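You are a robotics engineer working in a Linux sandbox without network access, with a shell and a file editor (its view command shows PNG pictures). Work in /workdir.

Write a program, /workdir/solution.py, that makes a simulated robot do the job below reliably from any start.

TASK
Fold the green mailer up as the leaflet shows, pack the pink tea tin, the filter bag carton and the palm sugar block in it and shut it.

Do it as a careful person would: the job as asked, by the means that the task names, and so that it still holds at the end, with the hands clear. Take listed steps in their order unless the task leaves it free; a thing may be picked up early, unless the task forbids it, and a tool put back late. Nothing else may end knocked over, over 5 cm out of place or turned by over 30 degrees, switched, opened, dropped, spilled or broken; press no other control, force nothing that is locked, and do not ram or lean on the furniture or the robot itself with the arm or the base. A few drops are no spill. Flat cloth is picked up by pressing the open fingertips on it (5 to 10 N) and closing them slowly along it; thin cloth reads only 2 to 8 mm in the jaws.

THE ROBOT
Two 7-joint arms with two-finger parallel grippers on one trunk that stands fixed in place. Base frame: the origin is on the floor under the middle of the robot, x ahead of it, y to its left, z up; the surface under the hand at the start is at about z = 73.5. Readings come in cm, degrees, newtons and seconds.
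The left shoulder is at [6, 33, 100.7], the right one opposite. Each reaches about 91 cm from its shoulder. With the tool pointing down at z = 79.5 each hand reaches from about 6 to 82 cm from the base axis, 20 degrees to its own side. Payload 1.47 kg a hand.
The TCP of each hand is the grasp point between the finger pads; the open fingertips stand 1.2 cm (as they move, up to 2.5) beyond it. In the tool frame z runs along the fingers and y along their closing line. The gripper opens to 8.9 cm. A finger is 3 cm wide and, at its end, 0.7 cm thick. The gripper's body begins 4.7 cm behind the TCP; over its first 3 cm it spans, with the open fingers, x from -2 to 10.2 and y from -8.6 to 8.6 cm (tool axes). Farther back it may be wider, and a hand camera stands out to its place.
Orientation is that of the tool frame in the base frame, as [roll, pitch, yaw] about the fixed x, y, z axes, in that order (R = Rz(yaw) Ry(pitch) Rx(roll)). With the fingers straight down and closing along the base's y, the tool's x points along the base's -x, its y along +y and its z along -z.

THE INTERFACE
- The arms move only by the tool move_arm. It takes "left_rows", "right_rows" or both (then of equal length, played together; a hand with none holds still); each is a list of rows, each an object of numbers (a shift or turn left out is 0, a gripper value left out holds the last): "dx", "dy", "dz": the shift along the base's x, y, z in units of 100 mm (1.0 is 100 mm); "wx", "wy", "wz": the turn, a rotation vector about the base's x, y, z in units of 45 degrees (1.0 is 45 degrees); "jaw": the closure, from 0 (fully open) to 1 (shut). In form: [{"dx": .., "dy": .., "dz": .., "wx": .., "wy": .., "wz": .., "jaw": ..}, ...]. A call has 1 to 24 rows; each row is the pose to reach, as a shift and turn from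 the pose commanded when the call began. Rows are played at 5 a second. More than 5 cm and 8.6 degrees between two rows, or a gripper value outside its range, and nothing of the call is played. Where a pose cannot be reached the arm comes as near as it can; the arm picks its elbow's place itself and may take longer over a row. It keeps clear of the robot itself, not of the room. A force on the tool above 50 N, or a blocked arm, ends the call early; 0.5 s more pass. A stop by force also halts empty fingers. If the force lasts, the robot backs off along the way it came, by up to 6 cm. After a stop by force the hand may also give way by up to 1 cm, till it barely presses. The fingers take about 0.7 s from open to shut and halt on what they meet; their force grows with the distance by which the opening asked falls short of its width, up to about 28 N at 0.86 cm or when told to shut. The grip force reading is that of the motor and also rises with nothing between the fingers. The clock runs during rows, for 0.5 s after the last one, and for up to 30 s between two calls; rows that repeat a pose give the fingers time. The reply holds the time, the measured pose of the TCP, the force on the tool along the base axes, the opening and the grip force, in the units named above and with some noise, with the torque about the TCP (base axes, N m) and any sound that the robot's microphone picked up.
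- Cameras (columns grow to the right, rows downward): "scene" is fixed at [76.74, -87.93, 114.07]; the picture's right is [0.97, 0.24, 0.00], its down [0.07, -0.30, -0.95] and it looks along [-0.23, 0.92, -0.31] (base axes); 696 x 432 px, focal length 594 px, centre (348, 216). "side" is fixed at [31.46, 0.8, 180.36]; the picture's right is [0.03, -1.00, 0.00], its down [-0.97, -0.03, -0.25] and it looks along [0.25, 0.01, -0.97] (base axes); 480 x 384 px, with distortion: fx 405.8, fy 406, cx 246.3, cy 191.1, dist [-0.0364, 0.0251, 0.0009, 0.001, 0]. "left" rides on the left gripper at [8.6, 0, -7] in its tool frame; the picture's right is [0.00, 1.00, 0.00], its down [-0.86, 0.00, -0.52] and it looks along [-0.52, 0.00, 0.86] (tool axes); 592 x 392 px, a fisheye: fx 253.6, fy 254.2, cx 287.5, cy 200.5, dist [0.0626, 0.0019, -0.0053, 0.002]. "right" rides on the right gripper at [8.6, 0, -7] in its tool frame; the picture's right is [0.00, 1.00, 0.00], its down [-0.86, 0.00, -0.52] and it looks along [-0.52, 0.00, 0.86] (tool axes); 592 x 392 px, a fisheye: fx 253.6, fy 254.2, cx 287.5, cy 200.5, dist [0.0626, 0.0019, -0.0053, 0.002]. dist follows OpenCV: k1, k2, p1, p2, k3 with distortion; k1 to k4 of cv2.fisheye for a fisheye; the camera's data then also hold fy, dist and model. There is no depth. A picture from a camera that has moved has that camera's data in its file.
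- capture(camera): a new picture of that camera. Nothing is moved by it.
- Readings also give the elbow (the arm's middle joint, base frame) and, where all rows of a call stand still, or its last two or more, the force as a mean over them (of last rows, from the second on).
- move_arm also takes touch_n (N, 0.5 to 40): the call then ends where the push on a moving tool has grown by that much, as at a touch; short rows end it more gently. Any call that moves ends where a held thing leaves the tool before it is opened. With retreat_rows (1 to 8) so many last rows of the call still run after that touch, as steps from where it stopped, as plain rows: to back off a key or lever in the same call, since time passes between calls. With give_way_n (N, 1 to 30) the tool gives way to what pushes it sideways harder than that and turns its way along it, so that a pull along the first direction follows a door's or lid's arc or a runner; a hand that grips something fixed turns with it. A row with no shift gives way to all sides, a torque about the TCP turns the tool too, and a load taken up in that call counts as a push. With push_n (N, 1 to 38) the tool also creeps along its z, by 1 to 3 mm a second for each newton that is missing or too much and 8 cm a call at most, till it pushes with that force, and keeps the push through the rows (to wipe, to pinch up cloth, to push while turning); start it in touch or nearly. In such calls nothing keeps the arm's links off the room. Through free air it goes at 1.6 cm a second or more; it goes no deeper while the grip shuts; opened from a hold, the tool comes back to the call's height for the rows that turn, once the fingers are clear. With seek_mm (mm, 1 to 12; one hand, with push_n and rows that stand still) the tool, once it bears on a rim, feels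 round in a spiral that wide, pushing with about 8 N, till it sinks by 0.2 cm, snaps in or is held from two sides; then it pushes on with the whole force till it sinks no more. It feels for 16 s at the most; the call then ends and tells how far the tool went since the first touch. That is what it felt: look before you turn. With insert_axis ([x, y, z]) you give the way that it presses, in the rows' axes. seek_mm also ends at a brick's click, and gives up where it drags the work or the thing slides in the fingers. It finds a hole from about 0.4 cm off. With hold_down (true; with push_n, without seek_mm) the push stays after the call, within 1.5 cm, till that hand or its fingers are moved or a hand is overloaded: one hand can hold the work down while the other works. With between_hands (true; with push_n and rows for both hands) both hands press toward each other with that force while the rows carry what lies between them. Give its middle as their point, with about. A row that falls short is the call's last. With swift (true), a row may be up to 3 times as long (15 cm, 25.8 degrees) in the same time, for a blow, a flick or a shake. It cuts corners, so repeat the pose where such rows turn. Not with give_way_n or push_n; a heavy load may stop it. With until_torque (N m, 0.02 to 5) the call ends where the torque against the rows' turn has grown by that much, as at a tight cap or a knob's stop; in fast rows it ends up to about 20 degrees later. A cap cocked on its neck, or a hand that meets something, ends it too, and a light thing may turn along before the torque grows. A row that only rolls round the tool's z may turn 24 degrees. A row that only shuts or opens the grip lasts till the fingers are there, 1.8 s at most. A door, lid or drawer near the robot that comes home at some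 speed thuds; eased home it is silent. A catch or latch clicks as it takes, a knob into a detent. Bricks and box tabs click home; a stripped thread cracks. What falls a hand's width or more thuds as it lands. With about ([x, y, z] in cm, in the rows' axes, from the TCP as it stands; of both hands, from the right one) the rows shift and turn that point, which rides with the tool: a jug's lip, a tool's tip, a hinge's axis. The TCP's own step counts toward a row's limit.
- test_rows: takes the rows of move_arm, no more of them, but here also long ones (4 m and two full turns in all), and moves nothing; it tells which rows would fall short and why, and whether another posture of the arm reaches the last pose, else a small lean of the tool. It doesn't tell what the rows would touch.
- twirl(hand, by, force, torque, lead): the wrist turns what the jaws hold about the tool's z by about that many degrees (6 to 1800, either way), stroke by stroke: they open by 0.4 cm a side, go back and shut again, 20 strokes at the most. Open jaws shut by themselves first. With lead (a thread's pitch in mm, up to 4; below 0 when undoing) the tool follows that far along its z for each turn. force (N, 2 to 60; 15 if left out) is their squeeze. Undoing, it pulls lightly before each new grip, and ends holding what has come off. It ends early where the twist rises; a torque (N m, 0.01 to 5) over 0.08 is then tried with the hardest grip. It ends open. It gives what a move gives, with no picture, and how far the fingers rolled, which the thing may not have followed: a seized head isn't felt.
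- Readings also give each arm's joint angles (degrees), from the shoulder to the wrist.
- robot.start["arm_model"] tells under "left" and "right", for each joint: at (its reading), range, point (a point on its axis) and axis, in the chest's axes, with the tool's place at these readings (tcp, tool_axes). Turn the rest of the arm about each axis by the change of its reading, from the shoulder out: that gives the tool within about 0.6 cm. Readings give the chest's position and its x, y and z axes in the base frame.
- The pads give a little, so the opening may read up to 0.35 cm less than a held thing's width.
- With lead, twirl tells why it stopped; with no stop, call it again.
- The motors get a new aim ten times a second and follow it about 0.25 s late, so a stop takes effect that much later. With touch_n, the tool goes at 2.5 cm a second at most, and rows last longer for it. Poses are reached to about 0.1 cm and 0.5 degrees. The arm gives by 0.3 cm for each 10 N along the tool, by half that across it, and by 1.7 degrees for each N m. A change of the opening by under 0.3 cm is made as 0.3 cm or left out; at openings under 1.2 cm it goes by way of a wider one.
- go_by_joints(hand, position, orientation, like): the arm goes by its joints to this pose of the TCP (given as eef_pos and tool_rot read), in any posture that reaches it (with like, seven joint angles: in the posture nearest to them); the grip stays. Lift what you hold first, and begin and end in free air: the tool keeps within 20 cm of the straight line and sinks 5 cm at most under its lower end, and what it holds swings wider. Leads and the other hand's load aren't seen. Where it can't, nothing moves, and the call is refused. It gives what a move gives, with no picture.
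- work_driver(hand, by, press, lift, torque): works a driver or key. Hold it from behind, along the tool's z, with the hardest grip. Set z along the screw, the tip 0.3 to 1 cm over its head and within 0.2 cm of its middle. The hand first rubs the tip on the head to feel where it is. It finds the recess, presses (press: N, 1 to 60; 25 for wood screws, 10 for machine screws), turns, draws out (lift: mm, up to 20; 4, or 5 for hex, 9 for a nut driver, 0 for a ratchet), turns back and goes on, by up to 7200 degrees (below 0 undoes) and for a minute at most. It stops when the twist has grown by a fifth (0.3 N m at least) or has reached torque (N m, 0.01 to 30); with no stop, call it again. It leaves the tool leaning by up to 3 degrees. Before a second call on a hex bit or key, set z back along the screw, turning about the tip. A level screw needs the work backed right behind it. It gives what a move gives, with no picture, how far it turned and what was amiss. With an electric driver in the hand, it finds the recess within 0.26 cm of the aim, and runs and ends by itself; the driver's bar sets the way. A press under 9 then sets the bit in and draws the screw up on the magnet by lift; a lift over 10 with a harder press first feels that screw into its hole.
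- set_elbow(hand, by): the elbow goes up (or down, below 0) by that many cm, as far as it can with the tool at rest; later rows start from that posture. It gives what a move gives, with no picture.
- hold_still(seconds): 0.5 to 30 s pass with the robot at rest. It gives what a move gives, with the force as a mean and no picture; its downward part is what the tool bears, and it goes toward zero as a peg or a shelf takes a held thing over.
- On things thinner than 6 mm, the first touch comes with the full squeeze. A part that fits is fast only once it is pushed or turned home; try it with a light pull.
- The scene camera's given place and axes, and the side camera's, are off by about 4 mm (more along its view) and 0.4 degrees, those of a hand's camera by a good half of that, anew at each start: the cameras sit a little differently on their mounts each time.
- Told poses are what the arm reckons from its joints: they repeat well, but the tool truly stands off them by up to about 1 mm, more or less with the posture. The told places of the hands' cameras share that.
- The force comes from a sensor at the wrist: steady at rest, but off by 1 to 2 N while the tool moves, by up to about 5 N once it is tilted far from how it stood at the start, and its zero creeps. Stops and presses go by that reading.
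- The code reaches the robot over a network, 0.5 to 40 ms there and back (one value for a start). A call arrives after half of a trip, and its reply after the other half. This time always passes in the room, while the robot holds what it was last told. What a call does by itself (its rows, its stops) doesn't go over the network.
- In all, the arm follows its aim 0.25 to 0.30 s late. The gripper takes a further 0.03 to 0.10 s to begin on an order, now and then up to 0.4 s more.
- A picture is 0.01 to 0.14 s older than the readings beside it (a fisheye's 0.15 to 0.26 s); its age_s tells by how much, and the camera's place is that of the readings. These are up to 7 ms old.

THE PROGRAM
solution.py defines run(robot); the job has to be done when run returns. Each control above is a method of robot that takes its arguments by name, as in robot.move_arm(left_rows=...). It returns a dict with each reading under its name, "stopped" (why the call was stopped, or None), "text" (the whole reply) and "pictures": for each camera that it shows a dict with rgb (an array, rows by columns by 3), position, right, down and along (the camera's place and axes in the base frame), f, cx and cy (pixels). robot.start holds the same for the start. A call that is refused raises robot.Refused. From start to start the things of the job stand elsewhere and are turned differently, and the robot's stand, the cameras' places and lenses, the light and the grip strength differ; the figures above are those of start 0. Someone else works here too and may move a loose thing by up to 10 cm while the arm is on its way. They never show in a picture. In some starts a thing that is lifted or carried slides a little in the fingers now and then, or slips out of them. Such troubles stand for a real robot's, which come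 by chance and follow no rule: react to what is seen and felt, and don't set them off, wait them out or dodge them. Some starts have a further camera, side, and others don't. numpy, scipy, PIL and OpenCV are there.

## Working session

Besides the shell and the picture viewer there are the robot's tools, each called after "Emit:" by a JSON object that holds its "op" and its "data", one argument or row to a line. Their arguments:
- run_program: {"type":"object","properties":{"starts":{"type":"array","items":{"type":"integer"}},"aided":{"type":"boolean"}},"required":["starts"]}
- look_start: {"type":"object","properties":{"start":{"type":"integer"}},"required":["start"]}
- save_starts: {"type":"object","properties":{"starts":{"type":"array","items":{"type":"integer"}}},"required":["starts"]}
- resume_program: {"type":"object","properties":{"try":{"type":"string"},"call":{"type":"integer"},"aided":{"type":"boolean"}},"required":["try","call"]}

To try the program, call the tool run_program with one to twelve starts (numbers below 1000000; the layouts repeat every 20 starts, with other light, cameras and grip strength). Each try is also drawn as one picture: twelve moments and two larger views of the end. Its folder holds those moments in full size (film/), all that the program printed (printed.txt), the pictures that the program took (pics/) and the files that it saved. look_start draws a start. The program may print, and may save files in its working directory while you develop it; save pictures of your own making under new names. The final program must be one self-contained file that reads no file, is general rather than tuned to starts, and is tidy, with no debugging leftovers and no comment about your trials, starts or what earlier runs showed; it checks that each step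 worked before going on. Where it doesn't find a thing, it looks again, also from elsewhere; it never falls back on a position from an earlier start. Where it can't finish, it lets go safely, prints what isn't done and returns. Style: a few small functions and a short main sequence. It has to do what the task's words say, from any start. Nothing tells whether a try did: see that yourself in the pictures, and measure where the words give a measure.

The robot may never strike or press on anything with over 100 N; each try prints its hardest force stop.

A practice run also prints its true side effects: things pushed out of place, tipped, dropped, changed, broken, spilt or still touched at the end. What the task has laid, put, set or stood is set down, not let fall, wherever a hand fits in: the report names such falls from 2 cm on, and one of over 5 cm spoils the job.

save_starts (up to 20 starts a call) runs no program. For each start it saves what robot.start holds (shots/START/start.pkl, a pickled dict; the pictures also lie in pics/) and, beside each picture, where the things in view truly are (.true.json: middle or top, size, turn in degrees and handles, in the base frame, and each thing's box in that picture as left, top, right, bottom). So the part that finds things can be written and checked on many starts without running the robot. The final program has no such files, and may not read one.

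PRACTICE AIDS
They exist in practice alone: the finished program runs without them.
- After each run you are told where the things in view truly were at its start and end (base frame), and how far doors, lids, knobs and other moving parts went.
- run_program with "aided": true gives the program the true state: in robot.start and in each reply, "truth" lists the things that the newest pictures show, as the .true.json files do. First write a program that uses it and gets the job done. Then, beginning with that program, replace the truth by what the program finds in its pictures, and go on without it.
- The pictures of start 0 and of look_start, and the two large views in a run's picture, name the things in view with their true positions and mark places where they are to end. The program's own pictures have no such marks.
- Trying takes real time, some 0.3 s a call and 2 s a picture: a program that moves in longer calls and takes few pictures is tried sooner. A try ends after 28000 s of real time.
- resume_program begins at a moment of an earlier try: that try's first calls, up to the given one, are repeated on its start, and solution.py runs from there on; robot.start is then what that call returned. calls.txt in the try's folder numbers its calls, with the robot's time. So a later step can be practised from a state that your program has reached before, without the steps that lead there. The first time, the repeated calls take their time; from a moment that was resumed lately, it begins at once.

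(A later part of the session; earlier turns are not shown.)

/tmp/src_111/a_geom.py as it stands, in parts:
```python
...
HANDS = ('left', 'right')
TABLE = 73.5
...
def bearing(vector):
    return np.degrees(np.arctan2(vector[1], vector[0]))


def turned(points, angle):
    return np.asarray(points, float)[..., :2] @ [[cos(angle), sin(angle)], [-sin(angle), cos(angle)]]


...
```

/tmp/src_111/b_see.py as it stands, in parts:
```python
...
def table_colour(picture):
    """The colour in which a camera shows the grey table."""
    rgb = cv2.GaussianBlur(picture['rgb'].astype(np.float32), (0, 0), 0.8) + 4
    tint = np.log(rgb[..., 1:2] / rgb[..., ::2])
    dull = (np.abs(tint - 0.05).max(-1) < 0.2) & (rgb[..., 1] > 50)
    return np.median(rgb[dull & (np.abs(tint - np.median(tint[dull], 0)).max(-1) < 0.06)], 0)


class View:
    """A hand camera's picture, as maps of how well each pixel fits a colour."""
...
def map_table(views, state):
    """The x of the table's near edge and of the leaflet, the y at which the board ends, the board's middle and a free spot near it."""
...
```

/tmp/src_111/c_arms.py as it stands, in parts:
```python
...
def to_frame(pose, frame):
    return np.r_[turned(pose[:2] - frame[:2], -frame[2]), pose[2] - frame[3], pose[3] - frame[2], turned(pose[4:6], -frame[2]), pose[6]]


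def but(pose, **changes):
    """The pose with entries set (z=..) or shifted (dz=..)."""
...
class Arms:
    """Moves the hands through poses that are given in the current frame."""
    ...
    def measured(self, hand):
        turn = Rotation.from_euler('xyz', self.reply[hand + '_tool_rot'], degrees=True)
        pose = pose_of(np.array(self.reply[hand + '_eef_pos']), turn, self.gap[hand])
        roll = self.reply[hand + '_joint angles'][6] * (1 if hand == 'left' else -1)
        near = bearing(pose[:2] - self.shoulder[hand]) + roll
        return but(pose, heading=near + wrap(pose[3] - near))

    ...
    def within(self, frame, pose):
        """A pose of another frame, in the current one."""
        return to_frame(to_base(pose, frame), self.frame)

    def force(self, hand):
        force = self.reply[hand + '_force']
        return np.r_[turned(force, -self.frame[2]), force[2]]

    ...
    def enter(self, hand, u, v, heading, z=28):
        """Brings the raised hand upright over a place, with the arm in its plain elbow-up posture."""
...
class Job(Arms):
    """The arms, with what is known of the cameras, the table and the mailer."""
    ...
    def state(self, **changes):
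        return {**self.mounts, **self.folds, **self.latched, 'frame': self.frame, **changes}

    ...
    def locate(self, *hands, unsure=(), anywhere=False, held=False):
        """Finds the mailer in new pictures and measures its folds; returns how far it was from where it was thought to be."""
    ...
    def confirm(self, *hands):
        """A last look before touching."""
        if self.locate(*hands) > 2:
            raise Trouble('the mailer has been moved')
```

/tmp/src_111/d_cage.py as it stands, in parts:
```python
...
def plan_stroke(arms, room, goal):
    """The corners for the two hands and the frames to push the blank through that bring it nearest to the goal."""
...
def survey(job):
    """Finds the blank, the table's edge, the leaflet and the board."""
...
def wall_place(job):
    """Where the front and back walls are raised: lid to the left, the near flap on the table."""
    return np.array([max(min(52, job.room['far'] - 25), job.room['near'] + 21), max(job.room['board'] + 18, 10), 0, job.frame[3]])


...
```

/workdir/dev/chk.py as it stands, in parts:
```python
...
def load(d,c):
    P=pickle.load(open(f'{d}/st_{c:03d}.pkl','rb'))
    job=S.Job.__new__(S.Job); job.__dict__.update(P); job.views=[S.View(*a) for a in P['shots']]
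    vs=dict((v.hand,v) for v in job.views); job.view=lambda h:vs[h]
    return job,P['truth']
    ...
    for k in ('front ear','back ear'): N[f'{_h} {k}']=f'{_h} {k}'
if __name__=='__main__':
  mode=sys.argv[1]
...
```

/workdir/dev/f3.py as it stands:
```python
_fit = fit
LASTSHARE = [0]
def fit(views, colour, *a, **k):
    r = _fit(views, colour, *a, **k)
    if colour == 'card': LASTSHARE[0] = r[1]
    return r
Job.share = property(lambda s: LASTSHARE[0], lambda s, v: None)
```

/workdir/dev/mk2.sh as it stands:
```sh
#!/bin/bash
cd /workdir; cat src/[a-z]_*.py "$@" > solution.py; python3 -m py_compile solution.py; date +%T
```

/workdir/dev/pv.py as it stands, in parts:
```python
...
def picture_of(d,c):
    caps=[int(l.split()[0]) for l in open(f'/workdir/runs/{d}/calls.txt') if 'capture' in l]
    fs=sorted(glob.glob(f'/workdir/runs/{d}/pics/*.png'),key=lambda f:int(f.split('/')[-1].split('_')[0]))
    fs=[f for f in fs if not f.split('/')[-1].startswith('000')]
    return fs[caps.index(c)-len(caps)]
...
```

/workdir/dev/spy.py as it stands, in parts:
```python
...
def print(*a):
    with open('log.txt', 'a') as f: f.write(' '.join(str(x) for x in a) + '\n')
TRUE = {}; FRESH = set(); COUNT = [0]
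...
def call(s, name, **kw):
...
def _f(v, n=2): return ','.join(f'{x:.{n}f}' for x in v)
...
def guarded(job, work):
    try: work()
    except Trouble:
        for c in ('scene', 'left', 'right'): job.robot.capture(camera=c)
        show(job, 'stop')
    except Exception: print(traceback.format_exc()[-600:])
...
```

View /workdir/runs/112_start211/film.png

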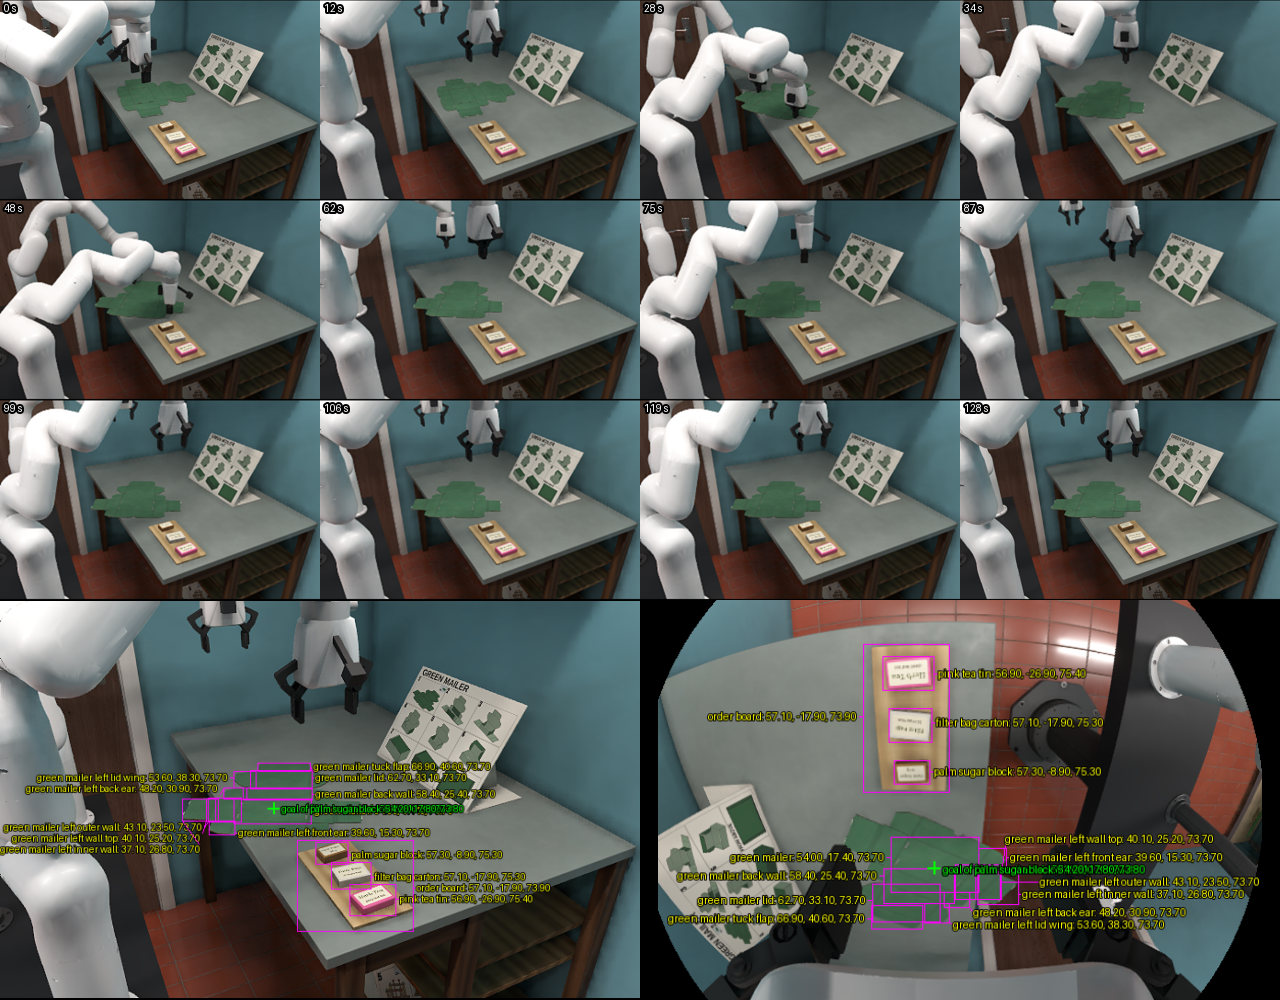

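View /workdir/runs/112_start218/film.png

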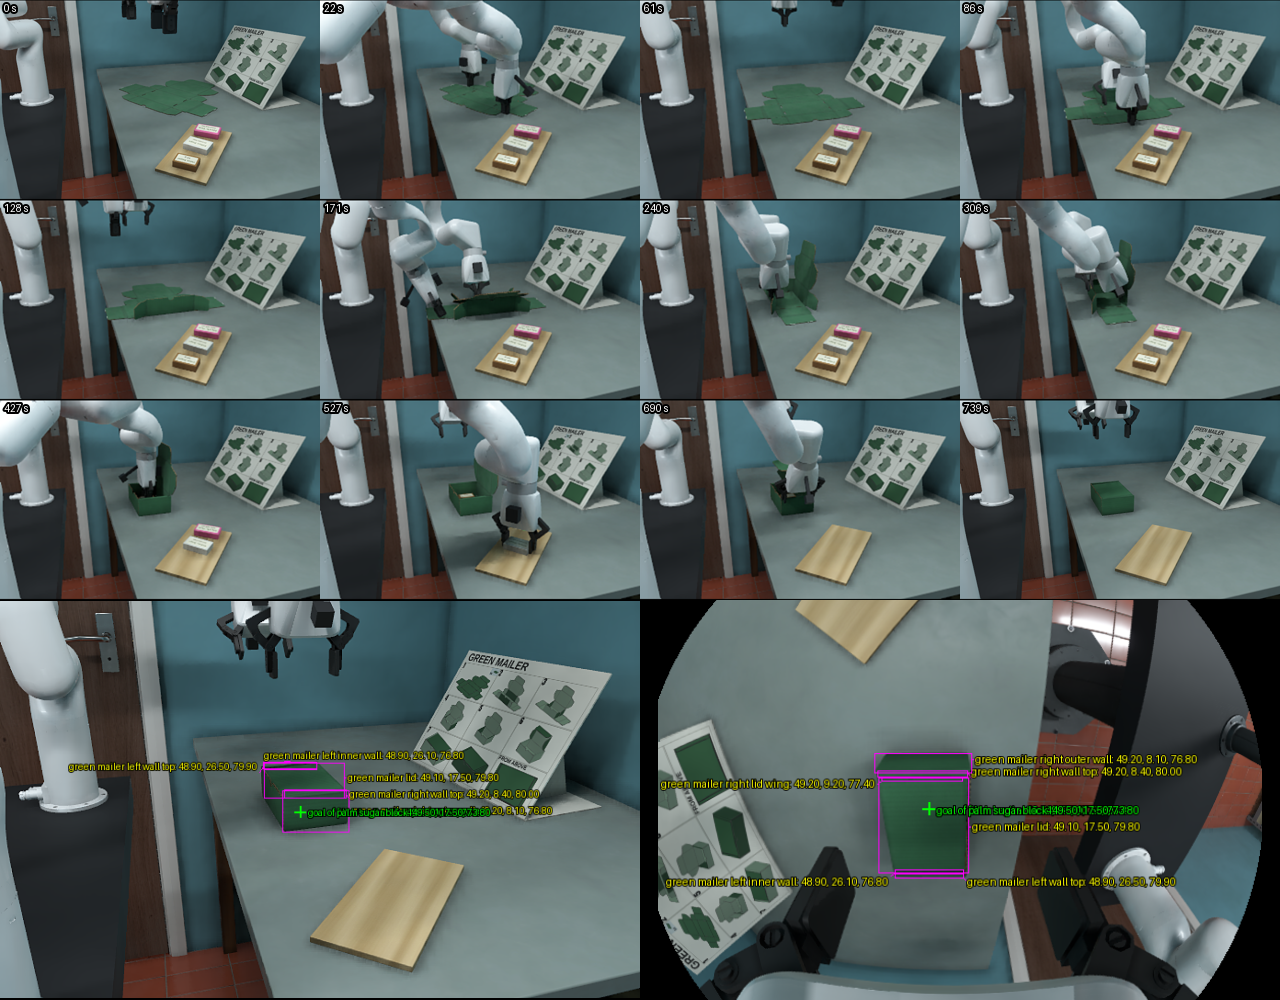

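```bash
cd /workdir; ls runs/112_start211/ runs/112_start211/pics | head -30 | tr '\n' ' '; head -50 runs/112_start211/calls.txt | awk '{printf "%s:%s:%s ", $1,$2,substr($4,1,4)}'; ls dev | tr '\n' ' '; grep -h "^room" runs/*_start{11,31,51,71,91,111}/log.txt 2>/dev/null | cut -c1-150
```

```text
runs/112_start211/: calls.txt film film.png pics printed.txt solution.py  runs/112_start211/pics: 000_left.json 000_left.png 000_right.json 000_right.png 000_scene.json 000_scene.png 000_side.json 000_side.png 006_left.json 006_left.png 007_right.json 007_right.png 012_left.json 012_left.png 013_right.json 013_right.png 023_left.json 023_left.png 024_right.json 024_right.png 029_left.json 1:1.0:move 2:6.3:go_b 3:11.8:go_b 4:11.8:capt 5:11.9:capt 6:16.1:go_b 7:18.0:go_b 8:19.9:move 9:20.0:capt 10:20.0:capt 11:22.8:move 12:28.2:move 13:29.7:move 14:31.5:move 15:33.9:move 16:35.2:go_b 17:38.5:go_b 18:38.5:capt 19:38.6:capt 20:41.5:go_b 21:43.2:go_b 22:45.4:move 23:45.4:capt 24:45.4:capt 25:48.3:move 26:50.5:move 27:52.2:move 28:55.2:move 29:56.7:go_b 30:59.3:go_b 31:59.3:capt 32:59.4:capt 33:62.2:go_b 34:63.9:go_b 35:65.9:move 36:65.9:capt 37:66.0:capt 38:68.9:move 39:71.1:move 40:72.9:move 41:75.0:move 42:76.5:go_b 43:78.3:go_b 44:78.3:capt 45:78.4:capt 46:81.2:move 47:82.8:move 48:83.6:go_b 49:84.4:go_b 50:84.4:capt adapt.py base.py cam.py chk.py e1.py e10.py e11.py e12.py e13.py e14.py e15.py e16.py e17.py e18.py e19.py e2.py e20.py e3.py e4.py e5.py e6.py e7.py e8.py e9.py f1.py f2.py f3.py geo.py grect.py kin.py lay.py layouts.json lg.sh lgn.sh lib.py lib2.py mk.sh mk2.sh mock.py mont.py ov.py ov2.py p1.py pre_roll.py pv.py rect.py s1.py s2.py s3.py sag.py spy.py steps.py steps_ok1.py sub.py t_look.py t_pre.py t_r103.py t_r103b.py t_r112.py t_r114.py t_r114b.py t_r118.py t_r129.py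 t_r130.py t_shut.py v1.py v10.py v11.py v12.py v13.py v14.py v2.py v3.py v4.py v5.py v6.py v7.py v8.py v9.py room {'near': 42.5, 'far': 96.5, 'board': -4.0, 'middle': [57.1, -17.9]}
room {'near': 43.0, 'far': 97.0, 'board': -4.5, 'middle': [57.5, -18.2], 'spare': [5.0, -21.5]}
room {'near': 42.5, 'far': 96.5, 'board': -4.0, 'middle': [57.2, -17.8], 'spare': [5.0, -37.0]}
room {'near': 42.5, 'far': 96.5, 'board': -4.5, 'middle': [57.1, -18.0], 'spare': [5.0, -21.0]}
room {'near': 42.5, 'far': 96.5, 'board': -4.5, 'middle': [57.2, -18.0], 'spare': [46.5, -20.0]}
room {'near': 42.5, 'far': 96.5, 'board': -4.5, 'middle': [57.2, -18.0], 'spare': [46.5, -20.0]}
```

```bash
cd /workdir && cat dev/mock.py | head -40; cat runs/112_start211/pics/006_left.json | cut -c1-600; sed -n 1,30p dev/p1.py
```

```text
"""python3 dev/mock.py START : runs solution.py on a kinematic stand-in whose pictures show what the job believes."""
import sys,os,pickle,json,glob,gc
import numpy as np, cv2
from scipy.spatial.transform import Rotation as Rot
n=int(sys.argv[1]); os.makedirs('/tmp/mock',exist_ok=True); os.chdir('/tmp/mock'); os.system('rm -f /tmp/mock/*')
S={}; exec(compile(open('/workdir/solution.py').read(),'solution.py','exec'),S)
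st=pickle.load(open(f'/workdir/shots/{n}/start.pkl','rb')); L=json.load(open('/workdir/dev/layouts.json'))[str(n)]
T={t['name']:t for f in glob.glob(f'/workdir/shots/{n}/pics/*.true.json') for t in json.load(open(f))['things']}
JOB=[]; _i=S['Job'].__init__
def init(s,*a): _i(s,*a); JOB.append(s)
S['Job'].__init__=init
class R:
    class Refused(Exception): pass
    def __init__(s):
        s.start=st; s.t=0; s.first=True
        s.p={h:np.array(st[h+'_eef_pos']) for h in S['HANDS']}; s.R={h:Rot.from_euler('xyz',st[h+'_tool_rot'],degrees=True) for h in s.p}; s.o={h:8.88 for h in s.p}
        s.goods={k:np.r_[T[k]['centre'][:2],T[k]['yaw'],74.4] for k in S['GOODS']}; s.held=None
    def out(s,**k):
        r={'time':s.t,'text':'left_ click','stopped':None}
        for h in s.p:
            sh=np.array([6,33 if h=='left' else -33]); P=S['pose_of'](s.p[h],s.R[h],0); j=S['wrap'](P[3]-S['bearing'](P[:2]-sh))
            r.update({h+'_eef_pos':s.p[h],h+'_tool_rot':s.R[h].as_euler('xyz',degrees=True),h+'_opening':s.o[h],h+'_force':[0,0,0],h+'_grip_force':0,h+'_joint angles':[0]*6+[j if h=='left' else -j]})
        return {**r,**k}
    def check(s,h):
        w=s.p[h]-s.R[h].apply([0,0,26]); d=np.linalg.norm(w-[6,33 if h=='left' else -33,100.7]); j=s.out()[h+'_joint angles'][6]
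        import traceback; who=[f.name for f in traceback.extract_stack() if f.filename=='solution.py'][1:4]
        if d>71.5 or abs(j)>165: S['print']('   MOCK',h,'reach %.1f j7 %.0f'%(d,j),who)
    def move_arm(s,**k):
        for h in s.p:
            rows=k.get(h+'_rows')
            if not rows: continue
            assert len(rows)<=24; p0,R0=s.p[h],s.R[h]
            for r in rows[:(len(rows)+1)//2 if k.get('touch_n',99)<=3 else 99]:
                p=p0+10*np.array([r.get(a,0) for a in('dx','dy','dz')]); Q=Rot.from_rotvec([45*r.get(a,0) for a in('wx','wy','wz')],degrees=True)*R0
                assert np.linalg.norm(p-s.p[h])<5 and np.degrees((Q*s.R[h].inv()).magnitude())<8.6,(np.linalg.norm(p-s.p[h]),np.degrees((Q*s.R[h].inv()).magnitude()))
                s.p[h],s.R[h]=p,Q
                if 'jaw' in r:
                    a=.85*r['jaw']; assert 0<=r['jaw']<=1; s.o[h]=max(1.8+7.093*np.cos(a)-8.408*np.sin(a),.3)
                    if h=='right': s.held=None
                    for g,f in s.goods.items():
{"position": [50.07, 42.58, 119.76], "right": [1.0, 0.0039, 0.0012], "down": [0.0028, -0.8574, 0.5147], "along": [0.0031, -0.5146, -0.8574], "f": 253.6, "cx": 287.5, "cy": 200.5, "fy": 254.2, "dist": [0.0626, 0.0019, -0.0053, 0.002], "model": "fisheye", "age_s": 0.185}
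import json
exec(''.join(open(f'/workdir/src/{n}.py').read() for n in('a_geom','b_see','c_arms','d_cage')))
L=json.load(open('/workdir/dev/layouts.json'))
class A: shoulder={'left':np.array([6,33.]),'right':np.array([6,-33.])}
def sim(r,f,verbose=False):
    a=A(); a.frame=np.array(f,float); goal=np.array([r['near']+20.5,max(r['board']+18,10),0,73.5]); o=''
    for k in range(6):
        if abs(wrap(a.frame[2]))<6 and abs(a.frame[0]-goal[0])<1.6 and abs(a.frame[1]-goal[1])<2.5: return k,o
        try: c,fr=plan_stroke(a,r,goal)
        except Trouble: return 9,o+' none'
        a.frame=fr[-1]; o+=f' {c[0]}->{a.frame[:3].round()}'
    return 9,o
for s,r in L.items():
    if s in('1','3','4','7','13','19'): r['near']=27
    if s=='15': r['near']=22.5
    if s=='10': r['near']=22.5
    print(s,r['near'],r['far'],round(r['board']),np.round(r['frame'][:3]),*sim(r,r['frame']))
rng=np.random.default_rng(0); bad=0; ks=[]
for i in range(200):
    s=str(i%20); r=L[s]; f=np.array(r['frame']); f[:2]+=turned([rng.uniform(3,10),0],rng.uniform(0,360)); f[2]+=rng.uniform(-20,20)
    pts=placed(FLAT,f)
    if pts[:,0].max()>r['far']+3 or (f[:2]+turned(MIDDLE,f[2]))[0]<r['near']+10: continue
    k,o=sim(r,f); ks.append(k)
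    if k==9: print(s,f.round(),o[:150])
print(np.bincount(ks))
```

```bash
cd /workdir && cat > dev/rooms.py <<'E'
"""python3 dev/rooms.py RUNDIR.. : replays the overviews of unaided runs offline"""
import json,glob,sys,pickle
from PIL import Image
exec(''.join(open(f'/workdir/src/{n}.py').read() for n in('a_geom','b_see','c_arms','d_cage')))
def pic(f):
    p=json.load(open(f[:-3]+'json')); p['rgb']=np.array(Image.open(f).convert('RGB')); return p
class J(Job):
    def __init__(s):
        s.frame=np.array([50,15,0,TABLE]); s.mounts={h:np.zeros(6) for h in HANDS}; s.play={h:np.full(6,.25) for h in HANDS}
        s.folds,s.latched,s.seen,s.room={}, {}, {}, {}; s.greys={}; s.shoulder={'left':np.array([6,33.]),'right':np.array([6,-33.])}
    def view(s,h):
        p=pic(s.files[h]); s.greys.setdefault(h,table_colour(p)); return View(h,p,s.greys[h],[])
def replay(d,most=99):
    fs=[f for f in sorted(glob.glob(d+'/pics/*.png')) if '/000_' not in f]
    ov=[(a,b) for a,b in zip(fs,fs[1:]) if 'left' in a and 'right' in b and pic(a)['position'][2]>118 and pic(b)['position'][2]>118][:most]
    j=J(); fr=[]
    for a,b in ov:
        j.files={'left':a,'right':b}; j.locate(*HANDS,anywhere=True)
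        if not j.room: j.room=map_table(j.views,j.state())
        fr.append(j.frame)
    return j,fr
if __name__=='__main__':
    for d in sys.argv[2:]:
        j,fr=replay(d,int(sys.argv[1]))
        print(d[-8:],{k:np.round(v,1).tolist() for k,v in j.room.items()},wall_place(j)[:2],*[f[:3].round(1) for f in fr])
        pickle.dump((j.room,fr),open(f'/tmp/room_{d[-3:]}.pkl','wb'))
E
python3 dev/rooms.py 5 runs/112_start211; python3 dev/rooms.py 11 runs/112_start212
```

```text
start211 {'near': 42.5, 'far': 97.0, 'board': -4.0, 'middle': [57.2, -17.8], 'spare': [46.5, -20.0]} [63.5 14. ] [ 60.7  27.  -99.4] [ 55.9  17.6 -34.8] [ 55.1  17.8 -31.8] [ 54.3  18.  -29. ] [ 54.2  18.  -28.9]
start212 {'near': 23.0, 'far': 79.5, 'board': -8.0, 'middle': [60.1, -22.7], 'spare': [44.5, -20.0]} [52. 10.] [49.7 13.2 66.7] [49.1 13.1 35.4] [50.  13.8 19.2] [50.8 13.3 14.2] [51.  13.2 13.5] [51.5 12.7 10.9] [51.8 12.3  9.2] [52.  12.2  9.2] [52.2 11.7  6.8] [52.2 11.7  6.8] [52.4 11.4  5.9]
```

```bash
cd /workdir && cat > dev/p2.py <<'E'
import pickle
exec(open('/workdir/dev/rooms.py').read().split("if __name__")[0])
for n in ('211','212'):
    room,fr=pickle.load(open(f'/tmp/room_{n}.pkl','rb')); j=J(); j.room=room
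    for f in fr:
        j.frame=f
        try: c,w=plan_stroke(j,room,wall_place(j)); print(n,f[:3].round(1),c.tolist(),len(w),w[-1][:3].round(1))
        except Trouble: print(n,f[:3].round(1),'none')
E
python3 dev/p2.py; awk '{printf "%s:%s:%s ", $1,$2,substr($4,1,4)}' runs/112_start212/calls.txt | cut -c1-1100
```

```text
211 [ 60.7  27.  -99.4] [[-14.3, 5.9], [14.3, -5.9]] 22 [ 55.8  17.  -34.3]
211 [ 55.9  17.6 -34.8] [[-8.2, 22.85], [14.3, -5.9]] 6 [ 53.5  16.5 -26.1]
211 [ 55.1  17.8 -31.8] none
211 [ 54.3  18.  -29. ] none
211 [ 54.2  18.  -28.9] none
212 [49.7 13.2 66.7] [[14.3, 5.9], [-14.3, -5.9]] 24 [52. 10.  0.]
212 [49.1 13.1 35.4] [[14.3, 5.9], [-14.3, -5.9]] 16 [52. 10.  0.]
212 [50.  13.8 19.2] [[14.3, 5.9], [-14.3, -5.9]] 11 [52. 10.  0.]
212 [50.8 13.3 14.2] [[14.3, 5.9], [-14.3, -5.9]] 9 [52. 10.  0.]
212 [51.  13.2 13.5] [[14.3, 5.9], [-14.3, -5.9]] 9 [52. 10.  0.]
212 [51.5 12.7 10.9] [[14.3, 5.9], [-14.3, -5.9]] 8 [52. 10.  0.]
212 [51.8 12.3  9.2] [[14.3, 5.9], [-14.3, -5.9]] 7 [52. 10.  0.]
212 [52.  12.2  9.2] [[14.3, 5.9], [-14.3, -5.9]] 7 [52. 10.  0.]
212 [52.2 11.7  6.8] [[14.3, 5.9], [-14.3, -5.9]] 6 [52. 10.  0.]
212 [52.2 11.7  6.8] [[14.3, 5.9], [-14.3, -5.9]] 6 [52. 10.  0.]
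212 [52.4 11.4  5.9] [[14.3, 5.9], [-14.3, -5.9]] 6 [52. 10.  0.]
1:1.0:move 2:6.4:go_b 3:11.9:go_b 4:11.9:capt 5:12.0:capt 6:14.7:go_b 7:16.4:go_b 8:18.3:move 9:18.3:capt 10:18.3:capt 11:21.2:move 12:26.6:move 13:27.9:move 14:29.6:move 15:31.9:move 16:34.1:go_b 17:36.5:go_b 18:36.5:capt 19:36.6:capt 20:39.5:go_b 21:43.0:go_b 22:44.7:move 23:44.7:capt 24:44.8:capt 25:47.5:move 26:51.1:move 27:52.8:move 28:55.1:move 29:57.4:go_b 30:60.0:go_b 31:60.0:capt 32:60.0:capt 33:63.3:go_b 34:65.5:go_b 35:67.2:move 36:67.2:capt 37:67.3:capt 38:70.8:move 39:73.3:move 40:75.1:move 41:78.0:move 42:80.3:go_b 43:82.3:go_b 44:82.3:capt 45:82.3:capt 46:85.6:go_b 47:87.8:go_b 48:90.1:move 49:90.1:capt 50:90.1:capt 51:93.1:move 52:96.0:move 53:97.7:move 54:100.7:move 55:103.0:go_b 56:104.8:go_b 57:104.8:capt 58:104.8:capt 59:109.0:go_b 60:111.1:go_b 61:112.6:move 62:112.6:capt 63:112.7:capt 64:115.4:move 65:117.6:move 66:119.3:move 67:122.2:move 68:124.4:go_b 69:126.4:go_b 70:126.4:capt 71:126.4:capt 72:129.9:go_b 73:131.9:go_b 74:133.5:move 75:133.5:capt 76:133.5:capt 77:136.3:move 78:138.0:move 79:139.8:move 80:142.1:move 81:145.0:go_b 82:146.9:go_b 83:146.9:capt 84
```

```bash
cd /workdir && cat > dev/t_r212.py <<'E'
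def run(robot):
    job = Job(robot); job.share = 0
    def work():
        survey(job)
        _move = Arms.move
        def move(s, *a, **k):
            r = _move(s, *a, **k); FRESH.clear()
            for c in ('scene', 'left', 'right'): s.call('capture', camera=c)
            m = TRUE['green mailer']; f = np.r_[m['centre'][:2], m['yaw'], TABLE]
            print(f"#{COUNT[0]} yaw{m['yaw']} z{m['centre'][2]}", *[f"{h[0].upper()}[{_f(to_frame(s.measured(h), f)[:4])}] F[{_f(s.force(h), 0)}]" for h in HANDS])
            return r
        corners, frames = plan_stroke(job, job.room, wall_place(job))
        snug, loose, midway = {}, {}, frames[len(frames) // 2]
        for hand, corner, aside in zip(HANDS, corners, (55, -55)):
            heading = 90 * round((bearing(turned(corner, midway[2]) + midway[:2] - job.shoulder[hand]) + aside - midway[2]) / 90)
            tip = corner + np.sign(corner) * ((1.75, 0.85) if heading % 180 == 0 else (0.85, 1.75))
            snug[hand], loose[hand] = (np.r_[tip + np.sign(corner) * room, 0.1, heading, 0, 0, 0] for room in (0, 0.8))
            job.enter(hand, *loose[hand][[0, 1, 3]], z=22)
        job.move({hand: [but(loose[hand], z=10), but(loose[hand], z=3)] for hand in HANDS})
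        job.confirm(*HANDS)
        Arms.move = move
        job.move({hand: [but(loose[hand], z=1), loose[hand], loose[hand], snug[hand]] for hand in HANDS}, step=1)
        for i in range(1, len(frames), 4):
            job.move({hand: [job.within(frame, snug[hand]) for frame in frames[i:i + 4]] for hand in HANDS}, step=1.5)
            print('  planned', frames[i:i + 4][-1][:3].round(1))
    guarded(job, work)
E
dev/mk2.sh dev/spy.py dev/f2.py dev/f3.py dev/t_r212.py
```

```text
00:51:17
```

Emit:
{"op": "run_program", "data": {
  "starts": [212],
  "aided": true
}}

```text
start 212: the program ran to its end; ended at 30 s after 38 calls; force stops 0; side effects: mailer right roll is still touched; mailer right inner is still touched; mailer left side is still touched; mailer left roll is still touched; mailer left inner is still touched; picture: runs/113_start212/film.png
truly, at the start (base frame, cm): green mailer middle [49.6, 13.2, 73.6], turned 67.0 degrees; pink tea tin middle [60.2, -12.9, 75.4], turned -179.0 degrees; green mailer inside top [49.2, 13.4, 73.8], turned 67.0 degrees; filter bag carton middle [59.7, -21.8, 75.3], turned 172.0 degrees; palm sugar block middle [59.2, -30.8, 75.3], turned 180.0 degrees; green mailer back wall middle [41.2, 16.8, 73.6], turned to -0.0 degrees (shut 90.0, open 0.0); green mailer lid middle [33.1, 20.3, 73.6], turned to -0.0 degrees (shut 90.0, open 0.0); green mailer left back ear middle [36.8, 6.1, 73.6], turned to 0.0 degrees (shut 90.0, open 0.0); green mailer right back ear middle [46.0, 27.4, 73.6], turned to 0.0 degrees (shut 90.0, open 0.0); green mailer left outer wall middle [44.6, 1.7, 73.6], turned to -0.0 degrees (shut 90.0, open 0.0); green mailer right outer wall middle [54.5, 24.7, 73.6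], turned to -0.0 degrees (shut 90.0, open 0.0); green mailer front wall middle [57.8, 9.6, 73.6], turned to 0.0 degrees (shut 90.0, open 0.0); green mailer left lid wing middle [28.8, 10.7, 73.6], turned to 0.0 degrees (shut 90.0, open 0.0); green mailer right lid wing middle [37.2, 30.0, 73.6], turned to 0.0 degrees (shut 90.0, open 0.0); green mailer left wall top middle [43.2, -1.5, 73.6], turned to 0.0 degrees (shut 90.0, open 0.0); green mailer right wall top middle [55.9, 27.9, 73.6], turned to 0.0 degrees (shut 90.0, open 0.0)
truly, at the end (base frame, cm): green mailer middle [49.9, 12.3, 73.7], turned 33.0 degrees; pink tea tin middle [60.2, -12.9, 75.4], turned -179.0 degrees; green mailer inside top [49.7, 12.6, 73.8], turned 33.0 degrees; filter bag carton middle [59.7, -21.8, 75.3], turned 172.0 degrees; palm sugar block middle [59.2, -30.8, 75.3], turned 180.0 degrees; green mailer left wall top middle [36.5, 3.5, 73.6], turned to 0.0 degrees (shut 90.0, open 0.0); green mailer left inner wall middle [33.7, 1.7, 73.7], turned to 0.0 degrees (shut 90.0, open 0.0); green mailer left outer wall middle [39.5, 5.5, 73.6], turned to -0.0 degrees (shut 90.0, open 0.0); green mailer right wall top middle [63.3, 21.1, 73.6], turned to -0.2 degrees (shut 90.0, open 0.0); green mailer right inner wall middle [66.2, 23.0, 73.6], turned to 0.2 degrees (shut 90.0, open 0.0); green mailer right front ear middle [64.5, 11.2, 73.7], turned to 0.0 degrees (shut 90.0, open 0.0); green mailer right outer wall middle [60.4, 19.2, 73.7], turned to 0.0 degrees (shut 90.0, open 0.0); green mailer left front ear middle [45.1, -1.5, 73.7], turned to 0.0 degrees (shut 90.0, open 0.0); green mailer left back ear middle [35.3, 13.4, 73.7], turned to 0.1 degrees (shut 90.0, open 0.0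); green mailer right back ear middle [54.7, 26.1, 73.7], turned to 0.0 degrees (shut 90.0, open 0.0); green mailer front wall middle [54.9, 4.8, 73.7], turned to 0.1 degrees (shut 90.0, open 0.0)
truly, parts that move: green mailer back wall turns from 90 (shut) to 0 (open) degrees: -0 at the start, -0 to -0 on the way, -0 at the end; green mailer lid turns from 90 (shut) to 0 (open) degrees: -0 at the start, -0 to -0 on the way, -0 at the end; green mailer left back ear turns from 90 (shut) to 0 (open) degrees: 0 at the start, 0 to 0.1 on the way, 0.1 at the end; green mailer right back ear turns from 90 (shut) to 0 (open) degrees: 0 at the start, 0 to 0 on the way, 0 at the end; green mailer left outer wall turns from 90 (shut) to 0 (open) degrees: -0 at the start, -0 to -0 on the way, -0 at the end; green mailer right outer wall turns from 90 (shut) to 0 (open) degrees: -0 at the start, -0 to -0 on the way, 0 at the end; green mailer front wall turns from 90 (shut) to 0 (open) degrees: 0 at the start, 0 to 0.1 on the way, 0.1 at the end; green mailer left lid wing turns from 90 (shut) to 0 (open) degrees: 0 at the start, 0 to 0 on the way, 0 at the end
```

```bash
cd /workdir && cat runs/113_start212/log.txt | cut -c1-200
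```

```text
#5 12s overview [49.7,13.1,66.7] q0.96 err[-0.04,-0.16 -0.3]
#10 18s confirm [49.7,13.1,66.7] q0.95 err[-0.04,-0.09 -0.3]
#14 yaw67.0 z73.7 L[16.10,6.57,0.15,-0.30] F[-0,-0,0] R[-15.15,-7.61,0.08,-90.60] F[0,0,0]
#18 yaw65.0 z73.7 L[18.37,5.30,0.23,-4.50] F[0,0,2] R[-13.81,-6.47,0.28,-95.00] F[0,-1,5]
  planned [50.2 16.  60.3]
#22 yaw59.0 z73.7 L[18.58,2.36,0.24,-11.50] F[0,1,2] R[-14.82,-5.59,0.29,-101.70] F[1,-1,5]
  planned [50.9 14.1 47.6]
#26 yaw51.0 z73.7 L[18.21,0.10,0.21,-16.20] F[1,2,3] R[-15.71,-5.16,0.28,-106.40] F[1,-1,6]
  planned [51.4 11.1 34.9]
#30 yaw44.0 z73.7 L[18.18,-2.29,0.22,-22.00] F[0,0,3] R[-16.20,-4.13,0.28,-112.00] F[-1,-2,7]
  planned [51.7 10.2 22.2]
#34 yaw38.0 z73.7 L[17.83,-4.74,0.22,-28.70] F[1,1,3] R[-16.50,-2.61,0.31,-118.50] F[-2,-2,8]
  planned [51.9 10.   9.5]
#38 yaw33.0 z73.7 L[17.66,-6.14,0.20,-33.20] F[1,1,2] R[-16.52,-1.37,0.29,-123.50] F[-3,-2,8]
  planned [52. 10.  0.]
```

```bash
cd /workdir && sed -i 's/room, 0.1, heading/room, -0.08, heading/' dev/t_r212.py && dev/mk2.sh dev/spy.py dev/f2.py dev/f3.py dev/t_r212.py; (for d in runs/111_start2* runs/112_start2*; do echo $d; done | xargs -P 8 -n 1 python3 dev/rooms.py 1 > /tmp/rooms.txt 2>&1 &) ; nproc
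```

```text
00:52:48
2
```

Emit:
{"op": "run_program", "data": {
  "starts": [212,211],
  "aided": true
}}

```text
start 212: the program ran to its end; ended at 30 s after 38 calls; force stops 0; side effects: mailer left side is still touched; picture: runs/114_start212/film.png
truly, at the start (base frame, cm): green mailer middle [49.6, 13.2, 73.6], turned 67.0 degrees; pink tea tin middle [60.2, -12.9, 75.4], turned -179.0 degrees; green mailer inside top [49.2, 13.4, 73.8], turned 67.0 degrees; filter bag carton middle [59.7, -21.8, 75.3], turned 172.0 degrees; palm sugar block middle [59.2, -30.8, 75.3], turned 180.0 degrees; green mailer back wall middle [41.2, 16.8, 73.6], turned to -0.0 degrees (shut 90.0, open 0.0); green mailer lid middle [33.1, 20.3, 73.6], turned to -0.0 degrees (shut 90.0, open 0.0); green mailer left back ear middle [36.8, 6.1, 73.6], turned to 0.0 degrees (shut 90.0, open 0.0); green mailer right back ear middle [46.0, 27.4, 73.6], turned to 0.0 degrees (shut 90.0, open 0.0); green mailer left outer wall middle [44.6, 1.7, 73.6], turned to -0.0 degrees (shut 90.0, open 0.0); green mailer right outer wall middle [54.5, 24.7, 73.6], turned to -0.0 degrees (shut 90.0, open 0.0); green mailer front wall middle [57.8, 9.6, 73.6], turned to 0.0 degrees (shut 90.0, open 0.0); green mailer left lid wing middle [28.8, 10.7, 73.6], turned to 0.0 degrees (shut 90.0, open 0.0); green mailer right lid wing middle [37.2, 30.0, 73.6], turned to 0.0 degrees (shut 90.0, open 0.0); green mailer left wall top middle [43.2, -1.5, 73.6], turned to 0.0 degrees (shut 90.0, open 0.0); green mailer right wall top middle [55.9, 27.9, 73.6], turned to 0.0 degrees (shut 90.0, open 0.0)
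truly, at the end (base frame, cm): green mailer middle [52.0, 9.9, 73.7], turned 0.0 degrees; pink tea tin middle [60.2, -12.9, 75.4], turned -179.0 degrees; green mailer inside top [51.9, 10.3, 73.8], turned 0.0 degrees; filter bag carton middle [59.7, -21.8, 75.3], turned 172.0 degrees; palm sugar block middle [59.2, -30.8, 75.3], turned 180.0 degrees; green mailer left front ear middle [40.4, 0.9, 73.7], turned to 0.0 degrees (shut 90.0, open 0.0); green mailer right back ear middle [63.5, 18.9, 73.7], turned to 0.0 degrees (shut 90.0, open 0.0); green mailer right wall top middle [67.9, 10.0, 73.7], turned to 0.1 degrees (shut 90.0, open 0.0); green mailer right inner wall middle [71.4, 10.0, 73.7], turned to 0.0 degrees (shut 90.0, open 0.0); green mailer left wall top middle [36.0, 9.8, 73.7], turned to 0.1 degrees (shut 90.0, open 0.0); green mailer right outer wall middle [64.5, 10.0, 73.7], turned to -0.0 degrees (shut 90.0, open 0.0); green mailer left outer wall middle [39.5, 9.8, 73.7], turned to 0.0 degrees (shut 90.0, open 0.0); green mailer left inner wall middle [32.5, 9.7, 73.7], turned to 0.0 degrees (shut 90.0, open 0.0); green mailer right lid wing middle [62.4, 28.0, 73.7], turned to 0.0 degrees (shut 90.0, open 0.0); green mailer front wall middle [52.0, 0.9, 73.7], turned to 0.0 degrees (shut 90.0, open 0.0); green mailer right front ear middle [63.6, 1.1, 73.7], turned to 0.0 degrees (shut 90.0, open 0.0)
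truly, parts that move: green mailer back wall turns from 90 (shut) to 0 (open) degrees: -0 at the start, -0 to -0 on the way, -0 at the end; green mailer lid turns from 90 (shut) to 0 (open) degrees: -0 at the start, -0 to -0 on the way, -0 at the end; green mailer left back ear turns from 90 (shut) to 0 (open) degrees: 0 at the start, 0 to 0 on the way, 0 at the end; green mailer right back ear turns from 90 (shut) to 0 (open) degrees: 0 at the start, 0 to 0 on the way, 0 at the end; green mailer left outer wall turns from 90 (shut) to 0 (open) degrees: -0 at the start, -0 to -0 on the way, 0 at the end; green mailer right outer wall turns from 90 (shut) to 0 (open) degrees: -0 at the start, -0 to -0 on the way, -0 at the end; green mailer front wall turns from 90 (shut) to 0 (open) degrees: 0 at the start, 0 to 0 on the way, 0 at the end; green mailer left lid wing turns from 90 (shut) to 0 (open) degrees: 0 at the start, 0 to 0 on the way, 0 at the end

start 211: the program ran to its end; ended at 33 s after 38 calls; force stops 0; side effects: mailer right side is still touched; mailer left side is still touched; picture: runs/114_start211/film.png
truly, at the start (base frame, cm): green mailer middle [60.5, 26.4, 73.6], turned -99.0 degrees; pink tea tin middle [56.9, -26.9, 75.4], turned 3.0 degrees; green mailer inside top [60.9, 26.3, 73.8], turned -99.0 degrees; filter bag carton middle [57.1, -17.9, 75.3], turned -6.0 degrees; palm sugar block middle [57.3, -8.9, 75.3], turned 2.0 degrees; green mailer right front ear middle [49.8, 16.4, 73.6], turned to -0.0 degrees (shut 90.0, open 0.0); green mailer front wall middle [51.6, 27.8, 73.6], turned to 0.0 degrees (shut 90.0, open 0.0); green mailer right outer wall middle [58.5, 14.0, 73.6], turned to -0.0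 degrees (shut 90.0, open 0.0); green mailer right wall top middle [57.9, 10.6, 73.6], turned to 0.0 degrees (shut 90.0, open 0.0); green mailer right inner wall middle [57.3, 7.2, 73.6], turned to 0.0 degrees (shut 90.0, open 0.0); green mailer left front ear middle [53.6, 39.3, 73.6], turned to -0.0 degrees (shut 90.0, open 0.0); green mailer right back ear middle [67.4, 13.4, 73.6], turned to 0.0 degrees (shut 90.0, open 0.0); green mailer back wall middle [69.5, 24.9, 73.6], turned to -0.0 degrees (shut 90.0, open 0.0); green mailer left outer wall middle [62.6, 38.7, 73.6], turned to -0.0 degrees (shut 90.0, open 0.0); order board middle [57.1, -17.9, 73.9], turned -1.0 degrees; green mailer left wall top middle [63.1, 42.1, 73.6], turned to 0.0 degrees (shut 90.0, open 0.0)
truly, at the end (base frame, cm): green mailer middle [55.7, 17.0, 73.7], turned -35.0 degrees; pink tea tin middle [56.9, -26.9, 75.4], turned 3.0 degrees; green mailer inside top [55.9, 17.3, 73.8], turned -35.0 degrees; filter bag carton middle [57.1, -17.9, 75.3], turned -6.0 degrees; palm sugar block middle [57.3, -8.9, 75.3], turned 2.0 degrees; green mailer left back ear middle [51.2, 30.9, 73.7], turned to 0.0 degrees (shut 90.0, open 0.0); green mailer right front ear middle [60.1, 3.0, 73.7], turned to 0.0 degrees (shut 90.0, open 0.0); green mailer right wall top middle [68.8, 7.9, 73.7], turned to 0.0 degrees (shut 90.0, open 0.0); green mailer left wall top middle [42.5, 26.1, 73.7], turned to 0.1 degrees (shut 90.0, open 0.0); green mailer left outer wall middle [45.4, 24.1, 73.7], turned to -0.0 degrees (shut 90.0, open 0.0); green mailer right outer wall middle [65.9, 9.9, 73.7], turned to -0.0 degrees (shut 90.0, open 0.0); green mailer right inner wall middle [71.6, 5.9, 73.7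], turned to 0.0 degrees (shut 90.0, open 0.0); green mailer left inner wall middle [39.7, 28.1, 73.7], turned to 0.0 degrees (shut 90.0, open 0.0); green mailer left lid wing middle [57.3, 37.8, 73.7], turned to 0.0 degrees (shut 90.0, open 0.0); green mailer back wall middle [60.8, 24.4, 73.7], turned to -0.0 degrees (shut 90.0, open 0.0); green mailer front wall middle [50.5, 9.6, 73.7], turned to 0.0 degrees (shut 90.0, open 0.0)
truly, parts that move: green mailer right front ear turns from 90 (shut) to 0 (open) degrees: -0 at the start, -0 to -0 on the way, 0 at the end; green mailer front wall turns from 90 (shut) to 0 (open) degrees: 0 at the start, 0 to 0 on the way, 0 at the end; green mailer right outer wall turns from 90 (shut) to 0 (open) degrees: -0 at the start, -0 to -0 on the way, -0 at the end; green mailer right wall top turns from 90 (shut) to 0 (open) degrees: 0 at the start, 0 to 0 on the way, 0 at the end; green mailer right inner wall turns from 90 (shut) to 0 (open) degrees: 0 at the start, 0 to 0 on the way, 0 at the end; green mailer left front ear turns from 90 (shut) to 0 (open) degrees: -0 at the start, -0 to -0 on the way, -0 at the end; green mailer right back ear turns from 90 (shut) to 0 (open) degrees: 0 at the start, 0 to 0 on the way, 0 at the end; green mailer back wall turns from 90 (shut) to 0 (open) degrees: -0 at the start, -0 to -0 on the way, -0 at the end
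```

```bash
cd /workdir && cat runs/114_start21[12]/log.txt | cut -c1-200; sort /tmp/rooms.txt | cut -c1-170
```

```text
#5 12s overview [60.7,27.0,-99.4] q0.98 err[-0.61,0.11 -0.4]
#10 20s confirm [60.7,26.4,-99.8] q0.92 err[-0.04,0.23 -0.8]
#14 yaw-99.0 z73.7 L[-15.03,8.00,-0.02,89.20] F[-0,0,0] R[15.05,-7.72,0.01,89.50] F[1,-2,3]
#18 yaw-93.0 z73.7 L[-15.14,7.37,-0.04,90.30] F[-0,0,1] R[15.36,-7.54,0.02,90.50] F[-1,-0,2]
  planned [ 59.1  25.8 -92.6]
#22 yaw-79.0 z73.7 L[-15.14,7.51,-0.05,90.30] F[-0,-0,0] R[15.26,-7.66,0.03,90.00] F[-2,-1,3]
  planned [ 56.4  23.5 -78.9]
#26 yaw-66.0 z73.7 L[-15.22,7.34,-0.02,90.80] F[-1,1,2] R[15.56,-7.48,0.00,90.70] F[0,-1,4]
  planned [ 54.7  21.3 -65.1]
#30 yaw-52.0 z73.7 L[-15.18,7.44,-0.02,90.50] F[-2,1,2] R[15.41,-7.54,-0.01,90.60] F[0,-2,3]
  planned [ 54.3  19.3 -51.4]
#34 yaw-38.0 z73.6 L[-15.16,7.59,-0.03,90.50] F[-1,0,4] R[15.23,-7.58,-0.01,90.40] F[0,-2,4]
  planned [ 55.3  17.4 -37.7]
#38 yaw-35.0 z73.7 L[-15.20,7.40,-0.04,90.50] F[-2,1,3] R[15.44,-7.51,-0.01,90.60] F[1,-1,2]
  planned [ 55.8  17.  -34.3]
#5 12s overview [49.7,13.1,66.7] q0.96 err[-0.01,-0.15 -0.3]
#10 18s confirm [49.7,13.1,66.7] q0.95 err[-0.05,-0.11 -0.3]
#14 yaw66.0 z73.7 L[15.96,6.84,-0.08,0.60] F[0,2,2] R[-15.17,-7.99,0.01,-89.30] F[0,-0,0]
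#18 yaw61.0 z73.6 L[16.31,6.71,-0.06,-0.60] F[-0,2,2] R[-15.27,-7.48,-0.01,-90.70] F[-0,-0,0]
  planned [50.2 16.  60.3]
#22 yaw48.0 z73.6 L[16.08,6.73,-0.06,-0.30] F[-1,2,4] R[-15.31,-7.56,0.03,-90.30] F[0,-0,0]
  planned [50.9 14.1 47.6]
#26 yaw35.0 z73.7 L[15.99,6.81,-0.06,0.00] F[1,2,4] R[-15.30,-7.69,0.02,-90.00] F[0,-0,0]
  planned [51.4 11.1 34.9]
#30 yaw23.0 z73.7 L[16.30,6.68,-0.08,-0.90] F[0,1,2] R[-15.19,-7.44,0.02,-90.60] F[0,-0,0]
  planned [51.7 10.2 22.2]
#34 yaw10.0 z73.7 L[16.06,6.75,-0.09,-0.50] F[1,1,2] R[-15.17,-7.57,0.04,-90.50] F[-0,-0,0]
  planned [51.9 10.   9.5]
#38 yaw0.0 z73.7 L[16.01,6.82,-0.11,0.10] F[-0,1,2] R[-15.20,-7.66,0.01,-90.00] F[-2,-0,4]
  planned [52. 10.  0.]
start200 {'near': 31.0, 'far': 79.0, 'board': -17.5, 'middle': [65.4, -25.5], 'spare': [42.5, -24.5]} [52. 10.] [50.2  0.2 23.3]
start201 {'near': 27.0, 'far': 73.5, 'board': -10.0, 'middle': [54.2, -23.0], 'spare': [42.0, -34.5]} [48.5 10. ] [  43.8   12.2 -125.8]
start202 {'near': 32.0, 'far': 83.5, 'board': -9.5, 'middle': [57.0, -21.5], 'spare': [42.0, -32.0]} [53. 10.] [ 48.7  16.6 -83. ]
start203 {'near': 22.5, 'far': 71.0, 'board': -19.5, 'middle': [62.9, -28.6], 'spare': [42.0, -17.5]} [46. 10.] [ 40.1  11.1 -46.6]
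start204 {'near': 27.5, 'far': 76.0, 'board': -4.5, 'middle': [43.9, -11.8], 'spare': [59.0, -26.5]} [51.  13.5] [  42.5   24.5 -120.9]
start205 {'near': 32.5, 'far': 87.0, 'board': -12.0, 'middle': [67.5, -26.7], 'spare': [50.5, -20.5]} [53.5 10. ] [  47.5    8.8 -110.7]
start206 {'near': 42.5, 'far': 96.5, 'board': 0.0, 'middle': [59.7, -12.3], 'spare': [65.0, -27.5]} [63.5 18. ] [64.4 14.  10.2]
start207 {'near': 27.5, 'far': 81.0, 'board': -10.0, 'middle': [52.2, -17.9], 'spare': [50.0, -34.0]} [52. 10.] [  44.1   19.6 -127.3]
start208 {'near': 32.0, 'far': 82.5, 'board': -18.5, 'middle': [57.5, -26.1], 'spare': [41.5, -40.0]} [53. 10.] [57.1  7.1  6.5]
start209 {'near': 42.5, 'far': 94.0, 'board': -6.5, 'middle': [66.2, -21.2], 'spare': [51.0, -20.0]} [63.5 11.5] [ 59.   21.  -61.6]
start210 {'near': 22.0, 'far': 74.0, 'board': 3.0, 'middle': [58.5, -12.9], 'spare': [39.5, -18.0]} [49. 21.] [  44.8   34.3 -132.7]
start211 {'near': 42.5, 'far': 97.0, 'board': -4.0, 'middle': [57.2, -17.8], 'spare': [46.5, -20.0]} [63.5 14. ] [ 60.7  27.  -99.4]
start212 {'near': 23.0, 'far': 79.5, 'board': -8.0, 'middle': [60.1, -22.7], 'spare': [44.5, -20.0]} [52. 10.] [49.7 13.2 66.7]
start213 {'near': 27.5, 'far': 80.0, 'board': -14.0, 'middle': [57.0, -26.4], 'spare': [42.0, -16.5]} [52. 10.] [ 46.2  14.9 -79.6]
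start214 {'near': 37.5, 'far': 92.0, 'board': -20.5, 'middle': [61.7, -29.8], 'spare': [47.5, -12.0]} [58.5 10. ] [56.7  8.6 -4.3]
start215 {'near': 22.5, 'far': 77.5, 'board': -3.0, 'middle': [57.1, -16.3], 'spare': [44.0, -26.5]} [52. 15.] [  40.6   27.4 -155.3]
start216 {'near': 31.5, 'far': 86.0, 'board': -5.5, 'middle': [56.1, -20.1], 'spare': [41.0, -24.5]} [52.5 12.5] [49.9 12.8  1.4]
start217 {'near': 32.0, 'far': 83.5, 'board': -17.0, 'middle': [61.7, -27.1], 'spare': [40.5, -19.0]} [53. 10.] [  57.4    7.9 -132.2]
start218 {'near': 32.5, 'far': 85.5, 'board': -5.5, 'middle': [52.8, -19.4], 'spare': [63.5, -31.5]} [53.5 12.5] [ 56.4  22.9 -58.4]
start219 {'near': 27.5, 'far': 83.0, 'board': 4.0, 'middle': [64.9, -11.4], 'spare': [46.0, -20.0]} [52. 22.] [ 41.7  22.2 -40.1]
```

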